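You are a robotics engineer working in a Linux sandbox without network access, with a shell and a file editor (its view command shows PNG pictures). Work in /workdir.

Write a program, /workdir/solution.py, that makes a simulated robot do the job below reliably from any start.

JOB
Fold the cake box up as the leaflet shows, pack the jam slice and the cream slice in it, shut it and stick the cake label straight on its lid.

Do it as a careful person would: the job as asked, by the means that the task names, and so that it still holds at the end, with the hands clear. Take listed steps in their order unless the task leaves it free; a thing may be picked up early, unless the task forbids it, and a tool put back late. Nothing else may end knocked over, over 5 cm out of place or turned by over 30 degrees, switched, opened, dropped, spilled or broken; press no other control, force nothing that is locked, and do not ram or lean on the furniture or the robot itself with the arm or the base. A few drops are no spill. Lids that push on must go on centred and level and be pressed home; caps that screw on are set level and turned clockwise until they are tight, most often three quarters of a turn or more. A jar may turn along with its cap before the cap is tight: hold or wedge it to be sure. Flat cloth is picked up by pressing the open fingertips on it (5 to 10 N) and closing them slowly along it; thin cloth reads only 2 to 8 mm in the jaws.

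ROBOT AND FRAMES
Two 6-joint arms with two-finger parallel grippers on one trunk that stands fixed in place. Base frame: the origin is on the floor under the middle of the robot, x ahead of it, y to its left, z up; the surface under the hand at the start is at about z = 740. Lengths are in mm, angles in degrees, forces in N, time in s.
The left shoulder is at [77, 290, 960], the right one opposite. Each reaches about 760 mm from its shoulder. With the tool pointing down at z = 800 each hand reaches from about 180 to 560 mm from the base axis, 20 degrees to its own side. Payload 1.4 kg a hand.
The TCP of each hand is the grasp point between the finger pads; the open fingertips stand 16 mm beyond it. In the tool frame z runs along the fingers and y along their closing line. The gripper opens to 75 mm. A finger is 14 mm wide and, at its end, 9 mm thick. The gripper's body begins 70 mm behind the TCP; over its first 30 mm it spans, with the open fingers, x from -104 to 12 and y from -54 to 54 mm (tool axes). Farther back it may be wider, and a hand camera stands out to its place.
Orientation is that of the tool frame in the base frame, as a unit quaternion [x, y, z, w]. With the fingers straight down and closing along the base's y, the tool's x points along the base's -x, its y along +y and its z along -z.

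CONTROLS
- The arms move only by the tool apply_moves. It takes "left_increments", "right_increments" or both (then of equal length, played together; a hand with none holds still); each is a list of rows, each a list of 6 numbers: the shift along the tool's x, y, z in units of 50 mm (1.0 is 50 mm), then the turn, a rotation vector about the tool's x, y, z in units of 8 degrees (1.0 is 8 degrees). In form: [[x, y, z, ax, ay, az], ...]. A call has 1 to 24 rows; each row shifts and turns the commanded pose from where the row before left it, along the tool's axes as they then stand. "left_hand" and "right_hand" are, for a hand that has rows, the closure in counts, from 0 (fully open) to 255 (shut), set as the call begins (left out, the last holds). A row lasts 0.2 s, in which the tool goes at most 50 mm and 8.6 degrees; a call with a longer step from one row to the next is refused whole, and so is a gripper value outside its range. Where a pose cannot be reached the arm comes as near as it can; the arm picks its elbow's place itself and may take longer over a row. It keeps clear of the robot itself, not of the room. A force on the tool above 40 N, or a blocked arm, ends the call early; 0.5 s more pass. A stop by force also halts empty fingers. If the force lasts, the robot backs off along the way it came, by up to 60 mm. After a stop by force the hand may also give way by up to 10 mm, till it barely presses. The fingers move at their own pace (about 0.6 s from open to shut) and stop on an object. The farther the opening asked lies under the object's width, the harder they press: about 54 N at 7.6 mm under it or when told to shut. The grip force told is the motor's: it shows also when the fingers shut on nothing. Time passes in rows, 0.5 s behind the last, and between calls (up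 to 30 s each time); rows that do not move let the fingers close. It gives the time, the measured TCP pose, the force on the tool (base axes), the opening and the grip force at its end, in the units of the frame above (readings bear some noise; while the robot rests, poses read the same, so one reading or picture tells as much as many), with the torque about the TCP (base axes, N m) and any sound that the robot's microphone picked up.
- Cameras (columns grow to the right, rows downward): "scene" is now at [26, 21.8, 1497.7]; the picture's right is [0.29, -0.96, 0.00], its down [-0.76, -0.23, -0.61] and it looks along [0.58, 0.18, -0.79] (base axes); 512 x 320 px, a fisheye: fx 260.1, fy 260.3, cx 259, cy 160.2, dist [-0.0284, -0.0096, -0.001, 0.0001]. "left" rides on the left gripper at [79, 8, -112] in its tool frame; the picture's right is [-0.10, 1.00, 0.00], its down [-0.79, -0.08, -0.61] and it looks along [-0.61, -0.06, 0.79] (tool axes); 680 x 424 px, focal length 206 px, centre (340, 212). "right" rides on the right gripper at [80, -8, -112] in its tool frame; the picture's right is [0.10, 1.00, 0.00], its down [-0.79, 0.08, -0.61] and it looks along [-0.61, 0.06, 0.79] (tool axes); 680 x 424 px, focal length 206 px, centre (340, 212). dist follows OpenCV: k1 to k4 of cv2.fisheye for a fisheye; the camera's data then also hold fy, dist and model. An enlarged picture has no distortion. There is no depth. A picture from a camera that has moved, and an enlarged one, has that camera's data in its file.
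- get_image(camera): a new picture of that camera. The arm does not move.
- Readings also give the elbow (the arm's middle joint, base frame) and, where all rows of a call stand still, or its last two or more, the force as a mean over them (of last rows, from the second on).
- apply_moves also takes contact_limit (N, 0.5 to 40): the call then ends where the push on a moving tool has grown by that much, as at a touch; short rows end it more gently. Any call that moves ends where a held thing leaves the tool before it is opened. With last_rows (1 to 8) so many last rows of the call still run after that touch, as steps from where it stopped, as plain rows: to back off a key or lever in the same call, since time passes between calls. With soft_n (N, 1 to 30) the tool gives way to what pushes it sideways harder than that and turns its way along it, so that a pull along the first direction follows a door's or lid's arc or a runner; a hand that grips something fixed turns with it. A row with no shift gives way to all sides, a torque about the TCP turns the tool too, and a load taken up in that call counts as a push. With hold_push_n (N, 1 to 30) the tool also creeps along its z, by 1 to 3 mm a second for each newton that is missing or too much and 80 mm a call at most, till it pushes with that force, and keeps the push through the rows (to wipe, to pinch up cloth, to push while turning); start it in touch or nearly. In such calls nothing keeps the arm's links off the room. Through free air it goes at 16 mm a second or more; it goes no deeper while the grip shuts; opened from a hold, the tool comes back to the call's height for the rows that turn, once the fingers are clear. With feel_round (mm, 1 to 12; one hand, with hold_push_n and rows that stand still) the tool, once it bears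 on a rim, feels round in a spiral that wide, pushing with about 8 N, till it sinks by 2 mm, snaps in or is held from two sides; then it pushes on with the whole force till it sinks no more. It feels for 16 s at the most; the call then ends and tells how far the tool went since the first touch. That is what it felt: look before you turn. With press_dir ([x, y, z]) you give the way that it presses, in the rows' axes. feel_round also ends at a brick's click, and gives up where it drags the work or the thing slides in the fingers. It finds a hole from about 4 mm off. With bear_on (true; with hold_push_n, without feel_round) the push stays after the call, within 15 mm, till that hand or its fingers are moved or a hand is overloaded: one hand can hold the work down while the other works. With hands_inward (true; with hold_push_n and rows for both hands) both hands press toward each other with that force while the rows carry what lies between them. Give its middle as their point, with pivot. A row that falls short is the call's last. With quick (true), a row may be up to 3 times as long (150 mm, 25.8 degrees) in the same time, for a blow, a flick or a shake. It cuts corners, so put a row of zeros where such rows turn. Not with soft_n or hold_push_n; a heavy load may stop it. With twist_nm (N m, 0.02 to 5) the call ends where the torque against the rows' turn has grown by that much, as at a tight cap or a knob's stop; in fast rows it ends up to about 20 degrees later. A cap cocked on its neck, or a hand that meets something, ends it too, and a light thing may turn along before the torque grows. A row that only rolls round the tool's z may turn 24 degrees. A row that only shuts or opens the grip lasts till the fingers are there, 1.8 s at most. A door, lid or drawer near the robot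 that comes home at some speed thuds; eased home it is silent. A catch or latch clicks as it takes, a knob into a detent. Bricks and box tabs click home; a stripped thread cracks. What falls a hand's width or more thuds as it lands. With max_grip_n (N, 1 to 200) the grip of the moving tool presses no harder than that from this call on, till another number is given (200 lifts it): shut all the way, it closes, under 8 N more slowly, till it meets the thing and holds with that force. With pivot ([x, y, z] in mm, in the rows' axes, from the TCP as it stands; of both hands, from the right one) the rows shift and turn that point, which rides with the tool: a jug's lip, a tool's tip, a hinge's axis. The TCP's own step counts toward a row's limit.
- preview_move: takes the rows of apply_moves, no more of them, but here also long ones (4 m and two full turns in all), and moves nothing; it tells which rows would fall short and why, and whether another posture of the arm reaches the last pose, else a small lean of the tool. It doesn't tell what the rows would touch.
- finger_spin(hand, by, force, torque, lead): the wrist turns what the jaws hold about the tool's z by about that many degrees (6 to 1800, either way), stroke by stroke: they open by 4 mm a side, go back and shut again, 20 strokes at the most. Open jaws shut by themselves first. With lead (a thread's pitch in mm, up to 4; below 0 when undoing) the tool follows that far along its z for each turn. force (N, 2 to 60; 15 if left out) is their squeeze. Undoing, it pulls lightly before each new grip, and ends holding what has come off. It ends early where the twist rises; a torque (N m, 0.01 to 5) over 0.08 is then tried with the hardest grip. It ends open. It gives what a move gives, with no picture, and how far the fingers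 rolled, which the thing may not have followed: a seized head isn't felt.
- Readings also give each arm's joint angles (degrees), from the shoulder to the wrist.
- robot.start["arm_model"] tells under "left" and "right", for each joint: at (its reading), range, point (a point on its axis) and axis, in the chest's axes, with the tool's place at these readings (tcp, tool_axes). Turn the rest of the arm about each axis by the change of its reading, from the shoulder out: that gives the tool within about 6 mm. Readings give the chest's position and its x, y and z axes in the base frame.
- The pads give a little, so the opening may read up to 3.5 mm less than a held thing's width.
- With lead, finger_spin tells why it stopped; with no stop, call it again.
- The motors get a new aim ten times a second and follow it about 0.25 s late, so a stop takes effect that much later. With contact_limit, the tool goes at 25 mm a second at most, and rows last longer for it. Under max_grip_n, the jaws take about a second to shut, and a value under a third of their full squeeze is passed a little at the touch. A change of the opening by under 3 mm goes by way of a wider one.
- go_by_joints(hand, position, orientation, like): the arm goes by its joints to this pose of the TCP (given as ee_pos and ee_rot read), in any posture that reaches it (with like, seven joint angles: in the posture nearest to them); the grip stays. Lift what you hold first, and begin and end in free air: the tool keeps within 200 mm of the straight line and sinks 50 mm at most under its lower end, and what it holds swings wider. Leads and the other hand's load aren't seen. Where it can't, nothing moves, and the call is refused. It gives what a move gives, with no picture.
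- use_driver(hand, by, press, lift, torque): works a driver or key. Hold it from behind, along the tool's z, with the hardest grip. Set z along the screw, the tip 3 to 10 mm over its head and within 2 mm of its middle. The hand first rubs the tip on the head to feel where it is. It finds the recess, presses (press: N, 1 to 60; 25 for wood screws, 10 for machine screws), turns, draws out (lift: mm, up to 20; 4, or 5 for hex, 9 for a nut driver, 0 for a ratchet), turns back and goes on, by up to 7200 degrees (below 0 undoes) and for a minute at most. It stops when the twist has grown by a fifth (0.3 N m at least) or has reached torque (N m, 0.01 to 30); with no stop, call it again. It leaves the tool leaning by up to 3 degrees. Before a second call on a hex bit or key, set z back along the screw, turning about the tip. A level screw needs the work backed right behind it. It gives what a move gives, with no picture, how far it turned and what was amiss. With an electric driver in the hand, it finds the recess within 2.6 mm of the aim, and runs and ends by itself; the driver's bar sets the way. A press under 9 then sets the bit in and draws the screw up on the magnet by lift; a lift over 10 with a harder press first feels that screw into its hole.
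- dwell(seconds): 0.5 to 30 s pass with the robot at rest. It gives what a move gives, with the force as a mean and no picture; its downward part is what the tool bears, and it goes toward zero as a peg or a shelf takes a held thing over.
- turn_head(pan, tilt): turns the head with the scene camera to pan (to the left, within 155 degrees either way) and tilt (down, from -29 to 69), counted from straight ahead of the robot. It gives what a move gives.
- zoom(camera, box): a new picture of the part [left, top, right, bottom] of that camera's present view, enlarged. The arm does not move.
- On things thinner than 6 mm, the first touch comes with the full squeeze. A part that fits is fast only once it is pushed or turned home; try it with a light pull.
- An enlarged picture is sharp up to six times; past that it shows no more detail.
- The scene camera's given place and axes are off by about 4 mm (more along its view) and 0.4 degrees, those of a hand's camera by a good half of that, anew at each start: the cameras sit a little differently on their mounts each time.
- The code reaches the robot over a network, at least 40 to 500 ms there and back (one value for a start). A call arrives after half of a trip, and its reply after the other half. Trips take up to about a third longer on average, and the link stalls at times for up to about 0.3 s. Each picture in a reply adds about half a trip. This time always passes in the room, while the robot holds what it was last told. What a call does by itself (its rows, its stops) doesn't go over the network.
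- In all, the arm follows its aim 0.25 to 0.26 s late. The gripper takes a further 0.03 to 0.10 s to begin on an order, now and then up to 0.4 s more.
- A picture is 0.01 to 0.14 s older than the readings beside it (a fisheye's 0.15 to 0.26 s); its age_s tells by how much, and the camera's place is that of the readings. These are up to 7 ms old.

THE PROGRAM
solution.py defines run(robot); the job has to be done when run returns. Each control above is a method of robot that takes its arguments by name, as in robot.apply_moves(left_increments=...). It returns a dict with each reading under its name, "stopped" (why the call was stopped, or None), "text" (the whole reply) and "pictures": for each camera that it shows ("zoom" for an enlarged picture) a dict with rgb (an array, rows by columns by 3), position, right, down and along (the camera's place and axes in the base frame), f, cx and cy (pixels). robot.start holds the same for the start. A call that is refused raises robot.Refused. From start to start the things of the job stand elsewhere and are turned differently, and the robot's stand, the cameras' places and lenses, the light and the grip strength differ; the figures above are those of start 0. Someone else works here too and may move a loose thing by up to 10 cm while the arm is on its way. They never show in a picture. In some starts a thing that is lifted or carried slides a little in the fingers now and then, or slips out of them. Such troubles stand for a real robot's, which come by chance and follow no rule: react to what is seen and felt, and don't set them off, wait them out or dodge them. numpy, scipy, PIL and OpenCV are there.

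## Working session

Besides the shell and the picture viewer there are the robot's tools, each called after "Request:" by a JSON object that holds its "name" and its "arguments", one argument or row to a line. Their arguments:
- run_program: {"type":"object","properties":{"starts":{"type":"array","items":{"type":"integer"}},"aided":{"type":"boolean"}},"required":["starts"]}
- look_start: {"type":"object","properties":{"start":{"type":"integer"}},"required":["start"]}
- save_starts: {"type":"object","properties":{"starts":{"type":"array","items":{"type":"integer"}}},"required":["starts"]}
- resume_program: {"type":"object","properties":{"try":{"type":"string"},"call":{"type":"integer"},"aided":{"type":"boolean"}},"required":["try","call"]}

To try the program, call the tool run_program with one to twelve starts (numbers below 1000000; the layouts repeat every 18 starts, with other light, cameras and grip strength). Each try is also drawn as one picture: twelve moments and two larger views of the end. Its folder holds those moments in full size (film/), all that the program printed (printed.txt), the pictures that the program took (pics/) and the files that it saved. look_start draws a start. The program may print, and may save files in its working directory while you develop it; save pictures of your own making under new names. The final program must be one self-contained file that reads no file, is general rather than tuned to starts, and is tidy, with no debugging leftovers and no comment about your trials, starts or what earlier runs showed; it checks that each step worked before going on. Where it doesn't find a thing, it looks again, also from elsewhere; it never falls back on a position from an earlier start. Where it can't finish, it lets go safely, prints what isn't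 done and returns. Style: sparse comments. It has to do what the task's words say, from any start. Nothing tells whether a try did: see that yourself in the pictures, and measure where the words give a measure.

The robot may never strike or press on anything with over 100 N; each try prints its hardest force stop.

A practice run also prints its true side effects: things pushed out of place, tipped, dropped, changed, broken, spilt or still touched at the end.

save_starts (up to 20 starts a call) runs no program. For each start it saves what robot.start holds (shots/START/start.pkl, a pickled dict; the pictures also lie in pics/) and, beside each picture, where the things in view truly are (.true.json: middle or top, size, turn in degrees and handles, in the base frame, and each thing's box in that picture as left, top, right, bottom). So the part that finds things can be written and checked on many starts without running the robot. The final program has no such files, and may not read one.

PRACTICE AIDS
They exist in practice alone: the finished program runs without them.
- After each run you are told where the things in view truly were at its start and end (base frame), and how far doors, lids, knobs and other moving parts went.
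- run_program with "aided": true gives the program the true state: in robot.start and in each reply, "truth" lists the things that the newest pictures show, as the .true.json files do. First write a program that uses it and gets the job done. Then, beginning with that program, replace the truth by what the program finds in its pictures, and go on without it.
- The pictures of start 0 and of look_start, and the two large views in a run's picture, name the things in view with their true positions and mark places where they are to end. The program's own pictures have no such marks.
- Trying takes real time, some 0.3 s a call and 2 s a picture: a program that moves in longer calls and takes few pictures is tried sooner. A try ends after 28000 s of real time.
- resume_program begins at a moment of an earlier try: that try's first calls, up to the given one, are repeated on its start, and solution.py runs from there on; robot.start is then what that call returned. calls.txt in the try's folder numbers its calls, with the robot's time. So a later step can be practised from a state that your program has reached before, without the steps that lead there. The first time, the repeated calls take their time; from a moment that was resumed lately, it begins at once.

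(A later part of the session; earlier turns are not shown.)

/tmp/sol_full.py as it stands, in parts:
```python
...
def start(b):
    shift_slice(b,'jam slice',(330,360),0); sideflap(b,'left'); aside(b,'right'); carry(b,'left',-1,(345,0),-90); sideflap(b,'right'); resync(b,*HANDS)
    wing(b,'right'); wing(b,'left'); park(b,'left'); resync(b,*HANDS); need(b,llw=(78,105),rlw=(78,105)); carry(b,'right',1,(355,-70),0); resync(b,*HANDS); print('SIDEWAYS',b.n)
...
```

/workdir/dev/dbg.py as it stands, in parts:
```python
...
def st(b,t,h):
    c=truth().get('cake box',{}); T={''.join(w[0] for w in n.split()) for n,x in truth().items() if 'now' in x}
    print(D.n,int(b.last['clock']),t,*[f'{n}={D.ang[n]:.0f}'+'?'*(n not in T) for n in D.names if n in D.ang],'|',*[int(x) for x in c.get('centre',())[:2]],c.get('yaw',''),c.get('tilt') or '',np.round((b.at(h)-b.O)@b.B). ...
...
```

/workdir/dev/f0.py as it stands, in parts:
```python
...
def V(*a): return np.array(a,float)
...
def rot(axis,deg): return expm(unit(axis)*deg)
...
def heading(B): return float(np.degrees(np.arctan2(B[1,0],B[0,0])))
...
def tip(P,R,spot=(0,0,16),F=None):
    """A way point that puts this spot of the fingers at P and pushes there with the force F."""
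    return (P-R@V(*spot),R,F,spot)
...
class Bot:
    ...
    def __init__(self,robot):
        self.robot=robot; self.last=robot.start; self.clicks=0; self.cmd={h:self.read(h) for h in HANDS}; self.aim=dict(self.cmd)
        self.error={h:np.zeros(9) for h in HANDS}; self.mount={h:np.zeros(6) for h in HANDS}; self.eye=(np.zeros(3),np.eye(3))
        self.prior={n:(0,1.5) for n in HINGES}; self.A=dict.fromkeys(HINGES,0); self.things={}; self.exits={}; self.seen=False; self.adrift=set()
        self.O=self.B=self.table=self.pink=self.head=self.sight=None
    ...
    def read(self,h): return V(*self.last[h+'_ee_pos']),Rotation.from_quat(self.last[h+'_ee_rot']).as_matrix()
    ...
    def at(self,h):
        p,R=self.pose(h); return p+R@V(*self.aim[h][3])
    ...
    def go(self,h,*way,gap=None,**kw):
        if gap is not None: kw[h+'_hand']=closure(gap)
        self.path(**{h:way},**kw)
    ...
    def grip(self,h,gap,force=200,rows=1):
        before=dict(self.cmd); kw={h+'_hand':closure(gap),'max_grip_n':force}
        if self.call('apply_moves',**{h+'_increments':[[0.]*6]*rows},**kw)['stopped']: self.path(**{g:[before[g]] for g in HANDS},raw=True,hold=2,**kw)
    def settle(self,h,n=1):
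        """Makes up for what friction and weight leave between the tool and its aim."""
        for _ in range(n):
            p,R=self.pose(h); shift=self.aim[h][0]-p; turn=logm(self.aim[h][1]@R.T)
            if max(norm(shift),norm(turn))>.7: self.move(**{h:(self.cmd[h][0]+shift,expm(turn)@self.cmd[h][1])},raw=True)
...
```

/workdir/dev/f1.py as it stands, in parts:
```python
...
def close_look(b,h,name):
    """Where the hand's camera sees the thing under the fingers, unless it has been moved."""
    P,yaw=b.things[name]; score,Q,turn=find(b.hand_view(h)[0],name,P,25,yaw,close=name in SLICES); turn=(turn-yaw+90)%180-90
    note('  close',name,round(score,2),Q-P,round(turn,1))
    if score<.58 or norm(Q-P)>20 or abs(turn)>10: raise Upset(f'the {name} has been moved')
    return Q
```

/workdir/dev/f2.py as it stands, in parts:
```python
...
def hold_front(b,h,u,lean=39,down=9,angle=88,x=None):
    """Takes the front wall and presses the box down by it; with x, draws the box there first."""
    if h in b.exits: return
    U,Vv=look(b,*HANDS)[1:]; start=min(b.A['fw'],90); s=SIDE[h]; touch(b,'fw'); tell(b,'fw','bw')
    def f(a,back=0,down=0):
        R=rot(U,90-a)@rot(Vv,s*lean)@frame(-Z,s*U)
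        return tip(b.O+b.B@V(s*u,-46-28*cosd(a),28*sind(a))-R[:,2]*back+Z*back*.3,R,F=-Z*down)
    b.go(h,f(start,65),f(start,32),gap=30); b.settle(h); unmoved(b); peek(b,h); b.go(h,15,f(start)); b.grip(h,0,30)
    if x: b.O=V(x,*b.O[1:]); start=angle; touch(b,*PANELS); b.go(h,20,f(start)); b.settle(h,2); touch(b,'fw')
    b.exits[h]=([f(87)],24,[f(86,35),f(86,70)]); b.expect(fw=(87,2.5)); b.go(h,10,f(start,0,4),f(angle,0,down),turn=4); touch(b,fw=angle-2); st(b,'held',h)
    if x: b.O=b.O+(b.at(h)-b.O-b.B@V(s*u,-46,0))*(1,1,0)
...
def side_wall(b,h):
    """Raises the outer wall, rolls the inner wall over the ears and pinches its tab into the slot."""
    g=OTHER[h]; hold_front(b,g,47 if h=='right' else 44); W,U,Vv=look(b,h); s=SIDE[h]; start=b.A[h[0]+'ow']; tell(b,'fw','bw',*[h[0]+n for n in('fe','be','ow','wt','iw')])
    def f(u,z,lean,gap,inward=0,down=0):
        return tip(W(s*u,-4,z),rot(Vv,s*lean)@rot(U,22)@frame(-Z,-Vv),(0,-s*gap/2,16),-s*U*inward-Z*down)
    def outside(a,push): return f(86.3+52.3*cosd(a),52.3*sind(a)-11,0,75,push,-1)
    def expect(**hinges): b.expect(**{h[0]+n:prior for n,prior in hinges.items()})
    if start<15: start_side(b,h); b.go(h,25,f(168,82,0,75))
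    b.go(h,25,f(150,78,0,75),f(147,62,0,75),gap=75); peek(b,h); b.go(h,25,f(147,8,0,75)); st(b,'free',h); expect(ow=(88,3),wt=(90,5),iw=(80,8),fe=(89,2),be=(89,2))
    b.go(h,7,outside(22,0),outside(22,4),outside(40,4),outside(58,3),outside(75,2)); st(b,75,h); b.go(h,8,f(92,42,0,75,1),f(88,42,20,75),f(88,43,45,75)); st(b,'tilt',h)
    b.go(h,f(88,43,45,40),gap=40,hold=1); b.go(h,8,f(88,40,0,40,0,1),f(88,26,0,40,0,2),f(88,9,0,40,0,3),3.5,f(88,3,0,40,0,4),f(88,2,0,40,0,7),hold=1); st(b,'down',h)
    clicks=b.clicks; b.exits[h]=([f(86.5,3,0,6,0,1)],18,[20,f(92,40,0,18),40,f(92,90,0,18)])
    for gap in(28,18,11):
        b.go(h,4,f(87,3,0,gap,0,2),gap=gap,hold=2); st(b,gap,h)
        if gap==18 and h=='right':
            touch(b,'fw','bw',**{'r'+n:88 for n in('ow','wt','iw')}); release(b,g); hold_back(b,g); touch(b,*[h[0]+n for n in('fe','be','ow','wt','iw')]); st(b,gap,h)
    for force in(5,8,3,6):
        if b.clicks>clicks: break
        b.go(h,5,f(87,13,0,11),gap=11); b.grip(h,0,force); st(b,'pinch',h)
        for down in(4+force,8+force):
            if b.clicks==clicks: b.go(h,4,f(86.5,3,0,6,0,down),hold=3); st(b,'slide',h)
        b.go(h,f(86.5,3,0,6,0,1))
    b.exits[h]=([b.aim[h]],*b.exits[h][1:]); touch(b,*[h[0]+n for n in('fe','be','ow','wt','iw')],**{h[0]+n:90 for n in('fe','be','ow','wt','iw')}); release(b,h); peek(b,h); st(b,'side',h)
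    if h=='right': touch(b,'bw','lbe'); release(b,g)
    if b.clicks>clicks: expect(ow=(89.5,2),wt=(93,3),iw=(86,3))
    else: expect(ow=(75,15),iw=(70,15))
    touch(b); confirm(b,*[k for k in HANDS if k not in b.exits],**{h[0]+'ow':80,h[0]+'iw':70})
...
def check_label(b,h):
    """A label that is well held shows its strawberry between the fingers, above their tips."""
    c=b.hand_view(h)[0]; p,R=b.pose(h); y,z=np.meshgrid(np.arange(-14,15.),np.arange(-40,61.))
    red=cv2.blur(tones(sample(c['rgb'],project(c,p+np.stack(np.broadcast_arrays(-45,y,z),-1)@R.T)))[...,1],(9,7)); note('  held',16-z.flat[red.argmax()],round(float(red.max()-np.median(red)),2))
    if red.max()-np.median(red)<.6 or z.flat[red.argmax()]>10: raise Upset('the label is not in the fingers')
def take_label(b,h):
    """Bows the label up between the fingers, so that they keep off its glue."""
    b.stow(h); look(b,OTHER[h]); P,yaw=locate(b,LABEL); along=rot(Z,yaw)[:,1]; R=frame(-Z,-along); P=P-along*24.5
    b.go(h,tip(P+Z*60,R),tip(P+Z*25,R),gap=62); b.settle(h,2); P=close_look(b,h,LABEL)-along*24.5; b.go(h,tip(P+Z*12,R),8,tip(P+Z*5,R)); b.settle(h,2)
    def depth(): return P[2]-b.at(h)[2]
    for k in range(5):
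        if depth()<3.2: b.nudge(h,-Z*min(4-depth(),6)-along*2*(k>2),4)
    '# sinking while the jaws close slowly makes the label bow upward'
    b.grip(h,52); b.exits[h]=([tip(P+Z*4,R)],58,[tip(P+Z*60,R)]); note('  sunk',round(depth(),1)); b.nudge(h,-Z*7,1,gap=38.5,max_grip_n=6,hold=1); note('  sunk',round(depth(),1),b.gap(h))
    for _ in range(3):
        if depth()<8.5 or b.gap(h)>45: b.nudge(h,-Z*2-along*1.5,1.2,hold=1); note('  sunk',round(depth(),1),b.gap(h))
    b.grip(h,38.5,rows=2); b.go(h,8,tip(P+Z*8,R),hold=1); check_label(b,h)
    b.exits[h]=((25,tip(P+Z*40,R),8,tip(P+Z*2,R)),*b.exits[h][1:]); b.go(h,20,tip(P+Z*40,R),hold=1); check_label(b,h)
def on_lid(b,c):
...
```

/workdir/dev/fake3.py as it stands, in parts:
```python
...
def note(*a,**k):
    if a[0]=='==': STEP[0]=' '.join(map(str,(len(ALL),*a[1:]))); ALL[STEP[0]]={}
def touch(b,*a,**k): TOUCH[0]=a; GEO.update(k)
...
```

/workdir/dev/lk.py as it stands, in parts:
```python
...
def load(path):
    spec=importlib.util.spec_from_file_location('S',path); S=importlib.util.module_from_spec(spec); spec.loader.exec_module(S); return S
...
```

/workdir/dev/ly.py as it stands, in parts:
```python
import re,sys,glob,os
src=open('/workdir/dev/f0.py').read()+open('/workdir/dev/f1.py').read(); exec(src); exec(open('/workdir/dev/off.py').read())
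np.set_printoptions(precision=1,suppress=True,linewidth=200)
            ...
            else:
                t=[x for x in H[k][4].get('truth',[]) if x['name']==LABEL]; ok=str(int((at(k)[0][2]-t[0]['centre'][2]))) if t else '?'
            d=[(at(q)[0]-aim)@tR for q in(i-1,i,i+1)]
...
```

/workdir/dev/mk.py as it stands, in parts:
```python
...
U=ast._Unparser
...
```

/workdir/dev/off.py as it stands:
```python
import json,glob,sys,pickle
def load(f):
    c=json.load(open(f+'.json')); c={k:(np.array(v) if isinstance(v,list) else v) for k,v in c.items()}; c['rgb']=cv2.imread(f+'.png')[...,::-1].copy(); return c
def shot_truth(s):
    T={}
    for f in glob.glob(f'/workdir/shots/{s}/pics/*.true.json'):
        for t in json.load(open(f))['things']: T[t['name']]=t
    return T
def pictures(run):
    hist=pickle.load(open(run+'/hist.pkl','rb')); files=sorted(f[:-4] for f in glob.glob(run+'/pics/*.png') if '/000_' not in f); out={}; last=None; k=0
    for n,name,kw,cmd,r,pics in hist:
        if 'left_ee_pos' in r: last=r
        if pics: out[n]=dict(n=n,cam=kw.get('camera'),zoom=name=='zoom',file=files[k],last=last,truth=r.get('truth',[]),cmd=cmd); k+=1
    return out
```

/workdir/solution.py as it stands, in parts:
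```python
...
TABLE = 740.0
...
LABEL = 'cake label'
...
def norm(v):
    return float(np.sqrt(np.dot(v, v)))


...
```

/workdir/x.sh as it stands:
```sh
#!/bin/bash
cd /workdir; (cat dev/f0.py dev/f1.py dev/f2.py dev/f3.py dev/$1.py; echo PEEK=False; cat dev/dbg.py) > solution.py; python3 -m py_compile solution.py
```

```bash
cd /workdir; sed -i 's/at(k)\[0\]\[2\]/at(k-1)[0][2]/' dev/ly.py; python3 dev/ly.py
```

```text
089_start0 517 [ 1.9  0.3 11.3] [ 2.1  0.1 11.5] [ 1.7  1.2 14.1] -23
089_start10 530 [-2.1 -1.8  8.9] [-1.6 -1.5 10.4] [-1.1 -1.3 12.4] -20
089_start11 533 [-0.3 -0.1  9. ] [-0.9 -0.1  9.4] [-0.5 -0.5 14.6] -19
089_start12 505 [ 0.6 -0.8  9.6] [ 0.8 -0.2  9.6] [ 1.1 -0.9 12.5] -16
089_start15 515 [-1.6  1.   8.5] [ 0.1  1.6 12. ] [ 0.2  2.3 14.7] -22
089_start16 498 [-0.7 -1.8  8.8] [-0.1 -0.8  9.4] [-0.6 -0.7 11.7] 4
089_start16 522 [1.6 0.6 9.6] [1.6 0.1 9.4] [ 1.   0.7 15.3] -16
089_start17 526 [-2.  -0.8  9.7] [-2.5  0.6 10.8] [-2.8  0.  13.4] -17
089_start2 505 [1.2 1.5 9.3] [-0.4  0.2  9.4] [-0.2 -2.7 14.4] -24
089_start3 527 [ 0.5 -0.2  9.5] [ 0.9 -1.2 10.5] [ 0.  -0.5 14.9] -23
089_start5 505 [-1.7  0.4  8.8] [-2.4  0.2  9. ] [-0.1  0.5 15.3] -16
089_start6 526 [-0.9  0.3  8.4] [-0.3  0.4 10.6] [-0.6  0.8 13.1] -17
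089_start7 519 [-0.1  0.3  9. ] [0.2 0.6 9.3] [ 0.5  0.7 15.4] -16
090_start100 512 [0.7 0.3 8.9] [ 1.1 -0.5  9.6] [ 0.7 -0.4 15.3] -17
090_start102 507 [1.  0.  9.3] [ 0.6 -0.2  9.4] [ 0.4 -0.1 14.5] -21
090_start103 523 [ 0.3 -0.  10.5] [ 0.6 -0.4 10.5] [-0.   0.9 13.2] -24
090_start104 509 [-0.2  2.2  9.4] [-2.1  1.   6. ] [-2.7 -0.5 13.3] -21
090_start105 505 [ 0.6  2.  10.4] [-0.4  0.9  8.6] [ 0.7  2.2 14. ] -18
090_start106 508 [1.2 0.6 9.6] [ 1.9  0.7 11.4] [ 4.   5.1 14.5] -2
090_start106 532 [-0.6  0.8 10.8] [-0.3  0.4 11. ] [-1.1  1.2 15.8] -24
090_start109 495 [-0.4 -0.3  9.1] [ 0.6  0.4 12. ] [ 0.4 -0.3 14.9] -17
090_start112 501 [ 0.9 -0.2  9.2] [ 1.  -0.  10.8] [-0.5 -0.2 15.9] -23
090_start116 511 [-2.3 -1.1  8.4] [-1.2 -0.9 10.1] [-1.7 -1.  14.3] -21
090_start117 505 [-0.1  0.1  8.7] [-0.5 -0.2  9.2] [-1.  -1.2 14.6] -23
091_start108 510 [-0.2 -0.4 10. ] [ 1.   1.1 11.2] [-0.5  0.1 14.6] -18
091_start110 520 [-3.7  0.8  8.3] [-3.4  0.5  9.1] [-3.   0.3 13.8] -18
091_start111 515 [-0.1 -0.4 10.5] [ 0.1 -1.4 11.5] [ 1.6 -0.5 14.6] -17
091_start113 513 [-1.5 -0.1  8.5] [-0.7  0.4  9.1] [-0.3 -0.2 14.4] -18
091_start114 522 [-0.4  0.7  8.5] [ 0.3  0.9 10.7] [-0.6 -1.4 13.1] -17
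091_start115 516 [ 0.8 -0.3  9.3] [ 1.2 -0.4  9.7] [-0.1 -0.1 15.9] -17
091_start119 518 [-1.2  0.3  9. ] [-1.1  0.6  9.1] [-0.6  1.3 14.5] -18
091_start121 503 [-0.2 -0.7  9.7] [-0.1 -0.1 11.1] [ 0.1 -1.  13.6] -25
091_start122 516 [ 0.5  0.  10.1] [0.1 0.4 9.8] [-0.5  0.8 13.1] -21
091_start125 518 [-0.7 -0.2  9.8] [-0.6 -0.2 10.4] [-0.4 -0.2 14.1] -20
091_start134 545 [-0.1  0.4  9. ] [ 0.  -0.1 10.5] [ 0.1  1.3 15.2] -22
091_start135 508 [-0.6 -0.4  9.3] [ 0.3 -0.1 10.4] [-0.3 -0.2 13.8] -19
095_start117 446 [-1.4  1.2  9.3] [0.1 0.8 9.9] [-0.2 -0.7 11.7] 16
095_start117 546 [-1.6  1.7  9.3] [-0.7  1.6 11. ] [-1.1 -0.3 12.1] 14
095_start117 643 [-1.5  1.2  9.1] [-1.4  1.3  9.1] [-1.5 -0.6 10.8] 17
095_start117 742 [-1.   0.9  9.2] [-1.2  0.9  9.4] [-1.3 -0.7 10.2] 16
095_start117 843 [-1.6 -1.6  8.8] [-1.5 -1.1  9.3] [-1.3 -5.6 10.8] 16
095_start117 946 [-2.3 -1.5  4.9] [-1.9 -3.4  5. ] [-2.1 -3.3  5.6] 17
095_start117 1051 [-0.2 -2.2  8.7] [ 0.6 -3.6  8.1] [ 1.2 -4.3  8.9] 6
095_start117 1148 [ 0.5 -1.6  5.2] [ 0.7 -4.8  5.6] [ 0.3 -4.6  6.2] 16
095_start117 1243 [ 0.1 -0.5  9.1] [ 1.2 -4.2  9.9] [ 0.2 -3.8 14.6] 13
095_start117 1338 [-0.6 -1.1  5. ] [-0.6 -3.3  5.5] [-0.7 -3.4  6.2] 17
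095_start117 1438 [-1.1 -1.8  9.3] [-0.7 -3.2  9.8] [ 0.5 -3.  12. ] 17
095_start117 1534 [-1.9 -1.1  8.7] [-1.4 -3.3  9.2] [ 0.9 -3.5 14.6] 17
095_start117 1627 [ 0.7 -0.6  9.2] [ 0.6 -0.2  9.2] [ 0.6 -0.3 14.6] 17
095_start117 1714 [-1.1 -1.4  9.3] [ 0.  -3.3  9.8] [-0.2 -3.3 10.4] 18
095_start209 411 [ 1.5 -1.7  8.9] [ 1.2 -0.8  9.1] [ 1.4 -3.6  9.9] -4
097_start208 597 [-0.3  0.7  8.9] [-0.9  0.2  9.2] [-0.9 -0.4 15.1] -19
097_start209 642 [-2.2 -1.5  8.8] [-1.8 -1.2  9.3] [-1.5 -0.7 14.3] -21
097_start212 606 [ 2.   0.8 11.3] [0.4 0.3 9.5] [ 1.4  0.4 15.3] -19
097_start213 510 [2.4 2.  8.5] [2.2 1.  8.1] [ 1.   2.9 14.6] 1
097_start213 531 [1.4 0.7 8.8] [1.1 0.5 8.4] [ 1.8  3.3 11.1] 9
097_start213 552 [ 4.1  2.6 11.3] [ 2.3  0.7 10.5] [ 1.5  3.8 13.3] 1
097_start215 590 [-0.1 -0.9  9.2] [ 0.  -0.  11.2] [ 0.2  0.5 13.6] -17
097_start220 511 [-1.1 -0.8 11.4] [-0.8 -1.3 11.5] [-0.7 -0.8 15. ] -23
097_start3 520 [-0.1  0.1  8.9] [ 0.7 -0.  10.2] [-0.3  0.9 12.6] -21
80 [[-0.2  0.   9.4]
 [-0.   0.  10.1]
 [-0.2 -0.1 14.5]] [[1.1 0.8 0.7]
 [1.1 0.7 1. ]
 [1.  1.  1.1]] [[ 3.7  2.2 11.4]
 [ 3.4  1.7 12.1]
 [ 3.   3.  16.4]]
```

```bash
cd /workdir; for f in runs/09[1-7]_start*/log.txt runs/089_start*/log.txt; do [ -f $f ] && awk -v F=$(echo $f | cut -d/ -f2) '/== side_wall left/{on=1} /== wing_in/{on=0} on&&/ tilt fw/{t=$0} on&&/ down fw/{print F, t, "##", $0; on=0}' $f; done | sed -E 's/[0-9]+ [0-9]+ (tilt|down) fw=[0-9?]+//g; s/\| [-0-9]+ [-0-9]+ [-0-9.]+//g; s/lfe=//g; s/lbe=//g; s/bw=[0-9?]+//g; s/ +/ /g' | cut -c1-150 | tail -36; grep -c "pinch" runs/09[17]_start*/log.txt | cut -d: -f2 | tr '\n' ' '; for s in 214 216 217 222; do echo "-- $s"; sed -n '/UPSET shut_lid/,$p' runs/097_start$s/log.txt | cut -c1-190 | head -24 | tail -14; done
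```

```text
091_start108 91 93 low=88 lwt=75 liw=2 [-91 -4 43] [ 1 0 -3] ## 89 89 low=89 lwt=96 liw=49 [-92 -9 3] [ 4 4 -9]
091_start110 90 93 low=87 lwt=69 liw=8 [-91 -3 41] [-1 -4 -2] ## 89 89 low=89 lwt=96 liw=49 [-90 -8 3] [ 0 0 -9]
091_start111 92 93 low=85 lwt=73 liw=3 [-92 -4 43] [ 1 1 -4] ## 89 89 low=89 lwt=93 liw=58 [-94 -13 2] [ 2 3 -10]
091_start113 90 93 low=86 lwt=69 liw=7 [-92 -4 42] [ 2 1 -2] ## 90 89 low=89 lwt=94 liw=47 [-88 -9 3] [ 4 4 -9]
091_start114 91 92 low=85 lwt=73 liw=0 [-90 -5 41] [ 0 0 -1] ## 89 89 low=89 lwt=91 liw=58 [-91 -11 3] [ 0 0 -9]
091_start115 92 94 low=84 lwt=76 liw=3 [-92 -4 40] [1 3 0] ## 89 89 low=89 lwt=93 liw=58 [-94 -12 2] [ 3 3 -10]
091_start119 91 92 low=88 lwt=72 liw=6 [-90 -3 42] [-1 -4 -3] ## 89 89 low=89 lwt=96 liw=51 [-91 -10 1] [ 1 1 -8]
091_start121 91 93 low=86 lwt=71 liw=6 [-92 -3 41] [ 0 -2 -1] ## 89 89 low=89 lwt=96 liw=52 [-93 -10 3] [-1 -2 -9]
091_start122 93 93 low=85 lwt=73 liw=3 [-92 -4 42] [ 1 2 -3] ## 89 89 low=89 lwt=94 liw=49 [-90 -11 2] [ 2 2 -9]
091_start125 91 93 low=84 lwt=75 liw=0 [-93 -4 41] [ 1 -1 -2] ## 89 89 low=89 lwt=93 liw=58 [-93 -11 2] [ 2 1 -9]
091_start134 90 93 low=85 lwt=70 liw=7 [-93 -4 40] [ 1 -1 -1] ## 90 89 low=89 lwt=94 liw=53 [-91 -9 3] [ 3 3 -9]
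091_start135 91 92 low=82 lwt=75 liw=3 [-93 -5 40] [ 1 2 -1] ## 89 89 low=89 lwt=96 liw=52 [-92 -11 3] [ 2 3 -10]
097_start208 90 93 low=86 lwt=74 liw=2 [-91 -5 40] [-1 1 -1] ## 89 89 low=89 lwt=97 liw=48 [-89 -11 2] [ 0 1 -9]
097_start209 92 92 low=86 lwt=76 liw=3 [-91 -3 39] [-1 -1 2] ## 89 89 low=89 lwt=98 liw=53 [-92 -12 2] [ 0 1 -9]
097_start212 92 92 low=84 lwt=71 liw=5 [-92 -4 42] [ 1 1 -2] ## 89 89 low=89 lwt=96 liw=50 [-93 -10 2] [ 2 1 -9]
097_start213 91 94 low=83 lwt=76 liw=3 [-93 -3 38] [ 0 -3 2] ## 89 89 low=89 lwt=98 liw=51 [-90 -12 3] [ 2 3 -9]
097_start214 92 93 low=87 lwt=69 liw=6 [-93 -3 41] [ 1 0 -1] ## 89 89 low=89 lwt=96 liw=49 [-91 -10 2] [ 1 2 -9]
097_start215 90 93 low=84 lwt=72 liw=4 [-94 -3 41] [ 2 1 -2] ## 89 89 low=89 lwt=92 liw=60 [-93 -12 3] [ 2 2 -10]
097_start216 91 93 low=88 lwt=72 liw=4 [-89 -4 42] [-1 0 -1] ## 90 89 low=88 lwt=94 liw=50 [-89 -8 3] [ 0 0 -9]
097_start217 93 94 low=86 lwt=69 liw=8 [-92 -4 41] [ 0 -3 0] ## 89 89 low=89 lwt=94 liw=54 [-93 -10 3] [ 1 0 -9]
097_start220 92 92 low=87 lwt=76 liw=0 [-91 -3 42] [0 2 0] ## 89 89 low=89 lwt=96 liw=48 [-90 -10 2] [ 2 3 -9]
097_start222 92 92 low=83 lwt=73 liw=1 [-93 -5 40] [ 1 -1 -1] ## 89 89 low=88 lwt=84 liw=64 [-90 -9 4] [ 2 3 -9]
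097_start3 91 92 low=87 lwt=74 liw=5 [-90 -5 42] [ 0 4 -2] ## 89 89 low=89 lwt=97 liw=52 [-92 -11 2] [ 2 2 -9]
089_start0 90 93 low=87 lwt=74 liw=3 [-92 -4 41] [ 0 -2 -1] ## 89 89 low=89 lwt=96 liw=49 [-90 -9 3] [ 1 1 -9]
089_start10 92 92 low=88 lwt=75 liw=0 [-92 -4 42] [ 1 2 -3] ## 92 91 low=89 lwt=93 liw=47 [-87 -10 2] [ 1 3 -9]
089_start11 91 93 low=86 lwt=72 liw=3 [-93 -5 42] [ 2 4 -3] ## 89 89 low=89 lwt=92 liw=58 [-93 -12 2] [ 3 3 -9]
089_start12 91 89 low=85 lwt=74 liw=4 [-92 -4 41] [ 0 0 -1] ## 89 89 low=89 lwt=97 liw=48 [-90 -10 3] [ -2 -2 -10]
089_start15 90 92 low=84 lwt=77 liw=4 [-92 -4 41] [ 1 2 -1] ## 89 89 low=89 lwt=96 liw=53 [-91 -13 3] [ 0 1 -10]
089_start16 92 94 low=84 lwt=72 liw=6 [-93 -4 41] [ 1 2 -1] ## 89 89 low=88 lwt=83 liw=66 [-92 -9 2] [ 2 2 -8]
089_start17 92 92 low=88 lwt=73 liw=3 [-91 -5 41] [ 1 3 -2] ## 89 89 low=89 lwt=98 liw=48 [-91 -11 1] [ 2 2 -8]
089_start2 91 93 low=87 lwt=73 liw=3 [-92 -4 42] [ 2 2 -2] ## 89 89 low=89 lwt=96 liw=50 [-92 -8 2] [ 3 2 -9]
089_start3 91 92 low=84 lwt=73 liw=4 [-92 -4 41] [ 0 -1 -2] ## 89 89 low=89 lwt=95 liw=56 [-94 -12 3] [ -1 -1 -10]
089_start5 91 93 low=85 lwt=77 liw=1 [-92 -4 41] [1 1 0] ## 89 89 low=89 lwt=95 liw=50 [-90 -9 3] [ 3 3 -9]
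089_start6 92 93 low=86 lwt=76 liw=1 [-91 -6 42] [ 1 4 -2] ## 89 89 low=89 lwt=96 liw=54 [-94 -12 4] [ 5 6 -10]
089_start7 91 92 low=87 lwt=75 liw=3 [-91 -4 42] [ 0 -1 -3] ## 90 89 low=89 lwt=94 liw=53 [-90 -11 2] [ 1 2 -9]
2 2 3 2 2 2 1 1 3 2 2 2 2 2 2 2 2 2 2 1 2 4 2 1 -- 214
506 799 [0. 2.] fw=89 bw=84 l=-63 tf=53 llw=99? rlw=100 | 385 -54 -107.0  [ 38 146 132] [ 0 -1  0]
510 803 [3. 7.] fw=89 bw=84 l=-47 tf=60 llw=99 rlw=100 | 385 -54 -107.0  [ 39 115 155] [-1 -1  1]
511 805 [3. 7.] fw=89 bw=84 l=-34 tf=79 llw=99 rlw=100 | 385 -54 -107.0  [ 39  78 163] [ 0 -2 -1]
515 809 [9. 4.] fw=89 bw=84 l=-19 tf=89 llw=99 rlw=100 | 385 -54 -107.0  [ 36  58 152] [-2  3 -1]
519 813 [4. 5.] fw=89 bw=84 l=-10 tf=104 llw=99 rlw=100 | 385 -54 -107.0  [ 37  40 142] [ 1 -2 -2]
521 815 [5. 3.] fw=89 bw=84 l=-3 tf=102 llw=99 rlw=100 | 385 -54 -107.0  [ 37  37 141] [ 0  1 -2]
525 819 [-2.  8.] fw=89 bw=84 l=5 tf=108 llw=99 rlw=100 | 385 -54 -107.0  [ 36  25 135] [ 1 -2 -1]
  [529] ['left hand out of reach, approached as far as the arm can: row 13 (row 13: joint 4 at its end (1 is at the shoulder); short by 8.0 mm and 3.0 degrees)']
529 UPSET shut_lid a move was cut short
== shut_lid
543 LOOK q0.41 [-37.1  38.5] -90.4  l-10+96 tf61+26 rlw100-12 llw99-11
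546 LOOK q0.95 [ 1.4 -1.6] 0.4  fw87-19 l-10-6 tf61-6 rlw100+4
546 UPSET shut_lid the tuck flap has missed the box
Not done: shutting the box, sticking the label on (the tuck flap has missed the box)
-- 216
513 833 [6. 7.] fw=89 bw=84 l=-27 tf=65 llw=97 rlw=100 | 350 -74 -108.0  [ 40  79 162] [ 0 -1  0]
516 837 [9. 3.] fw=89 bw=84 l=-12 tf=77 llw=97 rlw=100 | 350 -74 -108.0  [ 37  57 152] [-2  3 -1]
519 840 [4. 3.] fw=89 bw=84 l=-5 tf=96 llw=97 rlw=100 | 350 -74 -108.0  [ 36  42 143] [ 2 -2 -3]
522 843 [7. 0.] fw=89 bw=84 l=4 tf=102 llw=97 rlw=100 | 350 -74 -108.0  [ 37  36 140] [-5  7 -1]
526 846 [1. 3.] fw=89 bw=84 l=11 tf=108 llw=97 rlw=100 | 350 -74 -108.0  [ 37  26 136] [ 0  0 -2]
  [531] ["left hand out of reach, approached as far as the arm can: row 1 (row 1: the arm can't take that pose from this posture; short by 7.0 mm and 1.0 degrees)"]
531 UPSET shut_lid a move was cut short
== shut_lid
545 LOOK q0.41 [10.9 60.9] -0.4  l4+91 tf61+20 rlw100-12 rwt88+5 riw91-6 llw97-5
554 LOOK q0.49 [13.6 64.7] 179.5  bw84+4 l4-84 rlw100+7 rwt88+5 riw91-6 llw97+17 low89-4
  [555] ['left hand out of reach, approached as far as the arm can: row 10 (row 10: joint 6 at its end (1 is at the shoulder); short by 28.0 mm and 9.0 degrees)']
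555 UPSET shut_lid a move was cut short
  [558] ['left hand out of reach, approached as far as the arm can: row 1 (row 1: joint 6 at its end (1 is at the shoulder); short by 9.0 mm and 1.0 degrees)']
Not done: shutting the box, sticking the label on (a move was cut short)
-- 217
490 924 [2. 2.] fw=89 bw=84 l=-65 tf=51 llw=98 rlw=100 | 373 -71 -112.0  [ 36 148 128] [ 1 -1  0]
494 929 [5. 9.] fw=89 bw=84 l=-48 tf=59 llw=98 rlw=100 | 373 -71 -112.0  [ 37 116 155] [ 1 -1  2]
497 934 [3. 5.] fw=89 bw=84 l=-34 tf=76 llw=98 rlw=100 | 373 -71 -112.0  [ 37  79 164] [ 3 -3 -2]
499 936 [8. 5.] fw=89 bw=84 l=-19 tf=89 llw=98 rlw=100 | 373 -71 -112.0  [ 34  56 152] [-2  2  0]
502 940 [5. 1.] fw=89 bw=84 l=-11 tf=98 llw=98 rlw=100 | 373 -71 -112.0  [ 34  41 145] [ 1  0 -3]
505 944 [8. 4.] fw=89 bw=84 l=-4 tf=105 llw=98 rlw=100 | 373 -71 -112.0  [ 34  37 139] [-1  3 -1]
509 949 [-0.  9.] fw=89 bw=84 l=3 tf=110 llw=98 rlw=100 | 373 -71 -112.0  [ 35  26 135] [ 2 -1  0]
  [513] ['left hand out of reach, approached as far as the arm can: row 12 (row 12: joint 4 at its end (1 is at the shoulder); short by 7.0 mm and 5.0 degrees)']
513 UPSET shut_lid a move was cut short
== shut_lid
524 LOOK q0.74 [-0.6  0.7] -1.0  l-14+96 tf62+13 rlw100-14 llw98-10 lwt90+4 liw90-4
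525 LOOK q0.93 [-1.1  0.1] -0.8  fw87-18 bw84+5 tf62-19 rwt91+4 lwt90+4 liw90-4
525 UPSET shut_lid the tuck flap has missed the box
Not done: shutting the box, sticking the label on (the tuck flap has missed the box)
-- 222
531 856 [7. 2.] fw=89 bw=85 l=-13 tf=77 llw=97 rlw=100 | 391 -62 -108.0  [ 37  56 153] [ 0  0 -3]
535 860 [2. 6.] fw=89 bw=85 l=-6 tf=101 llw=97 rlw=100 | 391 -62 -108.0  [ 37  40 142] [ 6 -7 -3]
539 864 [ 3. -1.] fw=89 bw=85 l=3 tf=105 llw=97 rlw=100 | 391 -62 -108.0  [ 38  36 140] [-2  2 -3]
540 865 [ 3. -0.] fw=89 bw=85 l=9 tf=109 llw=97 rlw=100 | 391 -62 -108.0  [ 36  25 137] [-1  3 -3]
  [544] ['left hand out of reach, approached as far as the arm can: row 11 (row 11: joint 4 at its end (1 is at the shoulder); short by 3.0 mm and 2.0 degrees)']
544 UPSET shut_lid a move was cut short
== shut_lid
556 LOOK q0.62 [-38.3  40.2] -90.2  bw85-4 l1+90 tf63+21 rlw100-12 llw97-9
559 LOOK q0.64 [0.  0.5] -0.2  l1-30 tf63-17 llw97-8
562 STRAY 0
568 907 held fw=89 bw=85 | 390 -157 -115.0 1 [-39 -45  32] [ 2 15 -5]
569 LOOK q0.51 [0.3 0.4] 0.2 tilt1 l-1-92 tf63-17 rlw100-18 riw87-4 llw97-7
573 915 [-2.  5.] fw=89 bw=85 l=-1 tf=63? llw=97 rlw=100? | 390 -156 -115.0  [ 37 185  67] [ 3 -7  2]
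577 919 [8. 3.] fw=89 bw=85 l=-1 tf=63? llw=97 rlw=100? | 390 -156 -115.0  [ 36 172  70] [-2  4  0]
```

```bash
cd /workdir; for i in 0 1 2 3; do cp dev/f$i.py dev/f${i}_097.py; done; python3 - <<'E'
import re
def sub(f,a,b):
    s=open(f).read(); assert s.count(a)==1,(a,s.count(a)); open(f,'w').write(s.replace(a,b))
f='dev/f2.py'
# side wall
sub(f,"""    b.go(h,f(88,43,45,40),gap=40,hold=1); b.go(h,8,f(88,40,0,40,0,1),f(88,26,0,40,0,2),f(88,9,0,40,0,3),3.5,f(88,3,0,40,0,4),f(88,2,0,40,0,7),hold=1); st(b,'down',h)
""","""    '# the inner wall jams on the ears unless the outer wall stands upright'
    b.go(h,f(88,43,45,40),gap=40,hold=1); push=np.clip((s*U@(b.at(h)-b.O)-88.5)/5,0,1.3); b.go(h,f(88,43,45,40,push)); st(b,'erect %.1f'%push,h)
    b.go(h,8,f(88,40,0,40,push,1),f(88,26,0,40,push/2,2),f(88,9,0,40,0,3),3.5,f(88,3,0,40,0,4),f(88,2,0,40,0,7),hold=1); st(b,'down',h)
""")
sub(f,"""clicks=b.clicks; b.exits[h]=([f(86.5,3,0,6,0,1)],18,[20,f(92,40,0,18),40,f(92,90,0,18)])""","""clicks=b.clicks; b.exits[h]=([f(86.5,3,0,6,0,1)],44,way_out(44))""")
sub(f,"""    b.exits[h]=([b.aim[h]],*b.exits[h][1:]); touch""","""    '# an inner wall that has not clicked home springs open and would wedge between narrow jaws'
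    gap=18 if b.clicks>clicks else 44; b.exits[h]=([b.aim[h]],gap,way_out(gap)); touch""")
sub(f,"""    def expect(**hinges): b.expect(**{h[0]+n:prior""","""    def way_out(gap): return [20,f(83+gap/2,40,0,gap),40,f(83+gap/2,90,0,gap)]
    def expect(**hinges): b.expect(**{h[0]+n:prior""")
# straighten before tucking
sub(f,'''with x, draws the box there first."""''','''with x, draws the box there and squares it first."""''')
sub(f,"""    if x: b.O=V(x,*b.O[1:]); start=angle;""","""    if x: b.O=V(x,max(b.O[1],-25),TABLE); b.B=rot(Z,np.clip(heading(b.B),-94,-86)); U,Vv=b.B.T[:2]; start=angle;""")
sub(f,"""b.go(h,20,f(start)); b.settle(h,2); touch(b,'fw')""","""b.go(h,20,f(start),turn=4); b.settle(h,2); touch(b,'fw')""")
# label
sub(f,"""P=close_look(b,h,LABEL)-along*24.5; b.go(h,tip(P+Z*12,R)""","""P=close_look(b,h,LABEL)-along*24.5-R[:,1]*b.veer; b.go(h,tip(P+Z*12,R)""")
sub(f,"""    b.grip(h,38.5,rows=2); b.go(h,8,tip(P+Z*8,R),hold=1); check_label(b,h)
""","""    '# friction makes the sinking hand veer sideways; another try allows for that'
    b.veer=np.clip(.7*(b.at(h)-P)@R[:,1],-2.2,2.2); note('  veer',round(b.veer/.7,1)); b.grip(h,38.5,rows=2); b.go(h,8,tip(P+Z*8,R),hold=1); check_label(b,h)
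""")
sub('dev/f0.py',"self.seen=False; self.adrift=set()","self.seen=False; self.adrift=set(); self.veer=0")
E
grep -n "b.O=" dev/f1.py | cut -c1-200 | head; grep -n "def fit" -A3 dev/f1.py | cut -c1-260 | head -12; diff <(python3 dev/mk.py dev; cat solution.py) runs/097_start3/solution.py | grep '^>' | cut -c1-250 | tail -12
```

```text
190:    b.O=V(*(p0+Q@(b.O-p))[:2],TABLE); b.B=rot(Z,heading(Q@b.B)); b.pink=pink_level(c,b.O,b.B); b.sight=Sight(b,focus)
192:    b.error={'left':x[3:12],'right':x[18:27]}; b.mount={'left':x[12:18],'right':x[27:]}; b.O=b.O+V(*x[:2],0); b.B=rot(Z,x[2])@b.B
148:def fit_camera(c,O,B,stiff,mask=None):
149-    """The camera's true place and axes from the blank's outline, and how many edge points agree."""
150-    p,R=camera_pose(c); P=O+(EDGE_AT[ON_RIM]+Z*1.5)@B.T; N=EDGE_OUT[ON_RIM]@B.T; pink=pink_level(c,O,B); x=np.zeros(6)
151-    def moved(x): return with_pose(c,p+x[:3],expm(x[3:]*.3)@R)
--
264:    def fit(self,O,B,prior):
265-        """The share of the box's outline that fits, and its place, axes and hinge angles."""
266-        O,B,A=self.refine(O,B,{n:prior[n][0] for n in HINGES},prior,(12,8,5))
267-        for _ in range(2):
--
275:    def fit_at(O,B):
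276-        sight=Sight(b,O+B@V(0,55,20)); best=sight.fit(O,B,b.prior)
>     b.exits[h]=([b.aim[h]],*b.exits[h][1:]); touch(b,*[h[0]+n for n in('fe','be','ow','wt','iw')],**{h[0]+n:90 for n in('fe','be','ow','wt','iw')}); release(b,h); peek(b,h); st(b,'side',h)
>     b.go(h,tip(P+Z*60,R),tip(P+Z*25,R),gap=62); b.settle(h,2); P=close_look(b,h,LABEL)-along*24.5; b.go(h,tip(P+Z*12,R),8,tip(P+Z*5,R)); b.settle(h,2)
>     b.grip(h,38.5,rows=2); b.go(h,8,tip(P+Z*8,R),hold=1); check_label(b,h)
> plain_look=look; MISSED=[]; FIRST=[]; plain_call=dev_call
> def dev_call(b,name,kw,r):
>     plain_call(b,name,kw,r)
>     if not FIRST and hasattr(D,'box'): FIRST.append(V(*D.box['centre'][:2]))
> def look(b,*away,**kw):
>     out=plain_look(b,*away,**kw)
>     if sys._getframe(1).f_code.co_name=='tuck_in' and not MISSED and min(norm(FIRST[0]-p) for p in((460,22),(453,-2),(407,-41)))>6:
>         MISSED.append(1); b.A['l']+=24; b.A['tf']-=10; print('FORCED MISS')
>     return out
```

```bash
cd /workdir; python3 - <<'E'
import json
for s in(214,216,217,222,213,221):
    print(s,json.load(open(f'runs/097_start{s}/pics/000_scene.json'))['position'])
E
cat > dev/force.py <<'E'
plain_look=look; MISSED=[]
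def look(b,*away,**kw):
    out=plain_look(b,*away,**kw)
    if sys._getframe(1).f_code.co_name=='tuck_in' and not MISSED and min(norm(V(*b.robot.start['pictures']['scene']['position'])-p) for p in FORCED)<.3:
        MISSED.append(1); b.A['l']+=24; b.A['tf']-=10; print('FORCED MISS')
    return out
E
python3 - <<'E'
import json
F=[json.load(open(f'/workdir/runs/097_start{s}/pics/000_scene.json'))['position'] for s in(214,216,217,222)]
open('/workdir/dev/force.py','a').write(f'FORCED={F}\n')
E
python3 dev/mk.py dev; cat dev/force.py >> solution.py; python3 -m py_compile solution.py; python3 -m pyflakes solution.py 2>/dev/null | grep -v "imported but\|redefinition" | head
```

```text
214 [37.8, -3.0, 1511.3]
216 [13.6, -7.2, 1481.9]
217 [29.1, -0.3, 1497.6]
222 [39.5, -10.1, 1515.8]
213 [16.8, -38.7, 1495.8]
221 [32.5, 17.4, 1505.1]
```

Request:
{"name": "run_program", "arguments": {
  "starts": [213,221,122,214,216,217,222,206,33,113,106,51],
  "aided": true
}}

```text
start 213: the program ran to its end; ended at 1123 s after 566 calls; force stops 0; side effects: none; picture: runs/098_start213/film.png
truly, at the start (base frame, mm): cake box middle [453.0, -2.0, 741.0], turned -122.0 degrees; jam slice middle [392.0, 184.0, 753.0], turned -40.0 degrees; cake box inside top [457.0, -4.0, 742.0], turned -122.0 degrees; cream slice middle [605.0, 166.0, 755.0], turned -84.0 degrees; cake label middle [537.0, -475.0, 815.0], turned -76.0 degrees; cake box right inner wall middle [364.0, -144.0, 741.0], turned to -0.0 degrees (shut 90.0, open 0.0); cake box right wall top middle [379.0, -121.0, 741.0], turned to -0.0 degrees (shut 90.0, open 0.0); cake box right front ear middle [339.0, -52.0, 741.0], turned to -0.0 degrees (shut 90.0, open 0.0); cake box right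 outer wall middle [394.0, -97.0, 741.0], turned to -0.0 degrees (shut 90.0, open 0.0); cake box right back ear middle [458.0, -126.0, 741.0], turned to 0.0 degrees (shut 90.0, open 0.0); cake box front wall middle [393.0, 36.0, 741.0], turned to -0.0 degrees (shut 90.0, open 0.0); cake box left front ear middle [449.0, 123.0, 741.0], turned to -0.0 degrees (shut 90.0, open 0.0); cake box right lid wing middle [524.0, -160.0, 741.0], turned to 0.0 degrees (shut 90.0, open 0.0); cake box back wall middle [515.0, -40.0, 741.0], turned to 0.0 degrees (shut 90.0, open 0.0); cake box left outer wall middle [513.0, 93.0, 741.0], turned to -0.0 degrees (shut 90.0, open 0.0); cake box left wall top middle [528.0, 117.0, 741.0], turned to -0.0 degrees (shut 90.0, open 0.0)
truly, at the end (base frame, mm): cream slice middle [393.0, 8.0, 755.0], turned 4.0 degrees; cake label middle [535.0, -474.0, 815.0], turned -72.0 degrees; cake box right wall top middle [396.0, -109.0, 793.0], turned to 89.0 degrees (shut 90.0, open 0.0); cake box right front ear middle [368.0, -109.0, 767.0], turned to 89.3 degrees (shut 90.0, open 0.0); cake box right outer wall middle [396.0, -111.0, 767.0], turned to 89.4 degrees (shut 90.0, open 0.0); cake box left wall top middle [396.0, 59.0, 793.0], turned to 93.4 degrees (shut 90.0, open 0.0); cake box left outer wall middle [396.0, 61.0, 767.0], turned to 89.4 degrees (shut 90.0, open 0.0); cake box left inner wall middle [396.0, 56.0, 767.0], turned to 85.8 degrees (shut 90.0, open 0.0); cake box left lid wing middle [399.0, 50.0, 772.0], turned to 96.3 degrees (shut 90.0, open 0.0); cake box front wall middle [348.0, -25.0, 767.0], turned to 85.2 degrees (shut 90.0, open 0.0); cake box lid middle [399.0, -25.0, 791.0], turned to 94.9 degrees (shut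 90.0, open 0.0); cake box tuck flap middle [353.0, -25.0, 766.0], turned to 84.1 degrees (shut 90.0, open 0.0); label feeder middle [583.0, -463.0, 777.0], turned -76.0 degrees
truly, parts that move: cake box right inner wall turns from 90 (shut) to 0 (open) degrees: -0 at the start, -0 to 106.9 on the way, 90.2 at the end; cake box right wall top turns from 90 (shut) to 0 (open) degrees: -0 at the start, -0 to 143.6 on the way, 89 at the end; cake box right front ear turns from 90 (shut) to 0 (open) degrees: -0 at the start, -51.4 to 172 on the way, 89.3 at the end; cake box right outer wall turns from 90 (shut) to 0 (open) degrees: -0 at the start, -0.6 to 90.4 on the way, 89.4 at the end; cake box right back ear turns from 90 (shut) to 0 (open) degrees: 0 at the start, -10.9 to 172 on the way, 89.3 at the end; cake box front wall turns from 90 (shut) to 0 (open) degrees: -0 at the start, -0 to 156.8 on the way, 85.2 at the end; cake box left front ear turns from 90 (shut) to 0 (open) degrees: -0 at the start, -51.4 to 172 on the way, 89.3 at the end; cake box right lid wing turns from 90 (shut) to 0 (open) degrees: 0 at the start, 0 to 172 on the way, 101.1 at the end
566; 1123; ; lay_label@515: the label is not in the fingers; lay_label@536: the label is not in the fingers; lay_label@560: the label is not in the fingers; Not done: sticking the label on (the label is not in the fingers)

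start 221: the program ran to its end; ended at 880 s after 553 calls; force stops 0; side effects: none; picture: runs/098_start221/film.png
truly, at the start (base frame, mm): cake box middle [320.0, -40.0, 741.0], turned -117.0 degrees; jam slice middle [238.0, 159.0, 753.0], turned -88.0 degrees; cake box inside top [323.0, -42.0, 742.0], turned -117.0 degrees; cream slice middle [375.0, 386.0, 753.0], turned 69.0 degrees; cake label middle [353.0, -340.0, 815.0], turned -98.0 degrees; cake box right back ear middle [335.0, -164.0, 741.0], turned to 0.0 degrees (shut 90.0, open 0.0); cake box left front ear middle [305.0, 84.0, 741.0], turned to -0.0 degrees (shut 90.0, open 0.0); cake box right outer wall middle [269.0, -139.0, 741.0], turned to -0.0 degrees (shut 90.0, open 0.0); cake box back wall middle [384.0, -73.0, 741.0], turned to -0.0 degrees (shut 90.0, open 0.0); cake box right wall top middle [256.0, -165.0, 741.0], turned to -0.0 degrees (shut 90.0, open 0.0); cake box left wall top middle [384.0, 85.0, 741.0], turned to -0.0 degrees (shut 90.0, open 0.0); cake box left inner wall middle [397.0, 109.0, 741.0], turned to -0.0 degrees (shut 90.0, open 0.0); cake box left outer wall middle [371.0, 60.0, 741.0], turned to -0.0 degrees (shut 90.0, open 0.0); cake box right inner wall middle [243.0, -189.0, 741.0], turned to -0.0 degrees (shut 90.0, open 0.0); cake box right lid wing middle [403.0, -192.0, 741.0], turned to 0.0 degrees (shut 90.0, open 0.0); cake box right front ear middle [210.0, -99.0, 741.0], turned to -0.0 degrees (shut 90.0, open 0.0)
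truly, at the end (base frame, mm): cake box middle [354.0, -17.0, 741.0], turned -87.0 degrees; cream slice middle [353.0, 13.0, 755.0], turned -3.0 degrees; cake label middle [353.0, -40.0, 792.0], turned -87.0 degrees; label feeder middle [401.0, -347.0, 777.0], turned -98.0 degrees; cake box right wall top middle [359.0, -101.0, 793.0], turned to 89.6 degrees (shut 90.0, open 0.0); cake box right front ear middle [332.0, -102.0, 766.0], turned to 89.3 degrees (shut 90.0, open 0.0); cake box right outer wall middle [359.0, -103.0, 767.0], turned to 89.4 degrees (shut 90.0, open 0.0); cake box right inner wall middle [359.0, -98.0, 768.0], turned to 89.6 degrees (shut 90.0, open 0.0); cake box right lid wing middle [364.0, -92.0, 772.0], turned to 97.3 degrees (shut 90.0, open 0.0); cake box left wall top middle [349.0, 66.0, 793.0], turned to 94.1 degrees (shut 90.0, open 0.0); cake box left outer wall middle [349.0, 69.0, 767.0], turned to 89.5 degrees (shut 90.0, open 0.0); cake box left front ear middle [322.0, 65.0, 766.0], turned to 89.3 degrees (shut 90.0, open 0.0); cake box left inner wall middle [349.0, 64.0, 767.0], turned to 85.1 degrees (shut 90.0, open 0.0); cake box left lid wing middle [355.0, 57.0, 772.0], turned to 100.4 degrees (shut 90.0, open 0.0); cake box lid middle [359.0, -17.0, 791.0], turned to 97.0 degrees (shut 90.0, open 0.0); cake box front wall middle [307.0, -20.0, 767.0], turned to 87.7 degrees (shut 90.0, open 0.0)
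truly, parts that move: cake box right back ear turns from 90 (shut) to 0 (open) degrees: 0 at the start, -26.2 to 172 on the way, 89.3 at the end; cake box left front ear turns from 90 (shut) to 0 (open) degrees: -0 at the start, -45.1 to 172 on the way, 89.3 at the end; cake box right outer wall turns from 90 (shut) to 0 (open) degrees: -0 at the start, -0.7 to 90.1 on the way, 89.4 at the end; cake box back wall turns from 90 (shut) to 0 (open) degrees: -0 at the start, -0 to 155.3 on the way, 85.6 at the end; cake box right wall top turns from 90 (shut) to 0 (open) degrees: -0 at the start, -0 to 149.9 on the way, 89.6 at the end; cake box left wall top turns from 90 (shut) to 0 (open) degrees: -0 at the start, -0 to 141.1 on the way, 94.1 at the end; cake box left inner wall turns from 90 (shut) to 0 (open) degrees: -0 at the start, -0 to 106.1 on the way, 85.1 at the end; cake box left outer wall turns from 90 (shut) to 0 (open) degrees: -0 at the start, -0.3 to 90.4 on the way, 89.5 at the end
553; 879; ; pack@390: the cream slice is not in the fingers

start 122: the program ran to its end; ended at 998 s after 562 calls; force stops 0; side effects: none; picture: runs/098_start122/film.png
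truly, at the start (base frame, mm): cake box middle [442.0, 21.0, 741.0], turned -96.0 degrees; jam slice middle [642.0, 169.0, 753.0], turned 116.0 degrees; cake box inside top [446.0, 21.0, 742.0], turned -96.0 degrees; cream slice middle [507.0, 240.0, 755.0], turned -115.0 degrees; cake label middle [554.0, -288.0, 815.0], turned -89.0 degrees; cake box right front ear middle [362.0, -74.0, 741.0], turned to -0.0 degrees (shut 90.0, open 0.0); cake box left front ear middle [383.0, 131.0, 741.0], turned to -0.0 degrees (shut 90.0, open 0.0); cake box front wall middle [371.0, 29.0, 741.0], turned to -0.0 degrees (shut 90.0, open 0.0); cake box right outer wall middle [431.0, -90.0, 741.0], turned to -0.0 degrees (shut 90.0, open 0.0); cake box right wall top middle [428.0, -118.0, 741.0], turned to -0.0 degrees (shut 90.0, open 0.0); cake box right inner wall middle [425.0, -146.0, 741.0], turned to -0.0 degrees (shut 90.0, open 0.0); cake box left outer wall middle [453.0, 133.0, 741.0], turned to -0.0 degrees (shut 90.0, open 0.0); cake box left wall top middle [456.0, 161.0, 741.0], turned to -0.0 degrees (shut 90.0, open 0.0); cake box left inner wall middle [459.0, 188.0, 741.0], turned to -0.0 degrees (shut 90.0, open 0.0); cake box right back ear middle [501.0, -88.0, 741.0], turned to 0.0 degrees (shut 90.0, open 0.0); cake box back wall middle [514.0, 14.0, 741.0], turned to 0.0 degrees (shut 90.0, open 0.0)
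truly, at the end (base frame, mm): cake box middle [383.0, 59.0, 741.0], turned -93.0 degrees; jam slice middle [377.0, 27.0, 755.0], turned 174.0 degrees; cake box inside top [387.0, 59.0, 742.0], turned -93.0 degrees; cream slice middle [386.0, 90.0, 755.0], turned -3.0 degrees; cake label middle [383.0, 36.0, 792.0], turned -93.0 degrees; cake box left wall top middle [387.0, 143.0, 793.0], turned to 89.5 degrees (shut 90.0, open 0.0); cake box left front ear middle [359.0, 144.0, 766.0], turned to 89.3 degrees (shut 90.0, open 0.0); cake box left outer wall middle [387.0, 145.0, 767.0], turned to 89.4 degrees (shut 90.0, open 0.0); cake box left inner wall middle [387.0, 140.0, 768.0], turned to 89.7 degrees (shut 90.0, open 0.0); cake box left lid wing middle [389.0, 134.0, 772.0], turned to 95.9 degrees (shut 90.0, open 0.0); cake box front wall middle [335.0, 61.0, 767.0], turned to 86.1 degrees (shut 90.0, open 0.0); cake box lid middle [385.0, 59.0, 791.0], turned to 93.6 degrees (shut 90.0, open 0.0); cake box tuck flap middle [340.0, 61.0, 766.0], turned to 85.6 degrees (shut 90.0, open 0.0); cake box right wall top middle [379.0, -25.0, 793.0], turned to 94.5 degrees (shut 90.0, open 0.0); cake box back wall middle [429.0, 57.0, 767.0], turned to 89.0 degrees (shut 90.0, open 0.0); cake box right front ear middle [351.0, -23.0, 766.0], turned to 89.3 degrees (shut 90.0, open 0.0)
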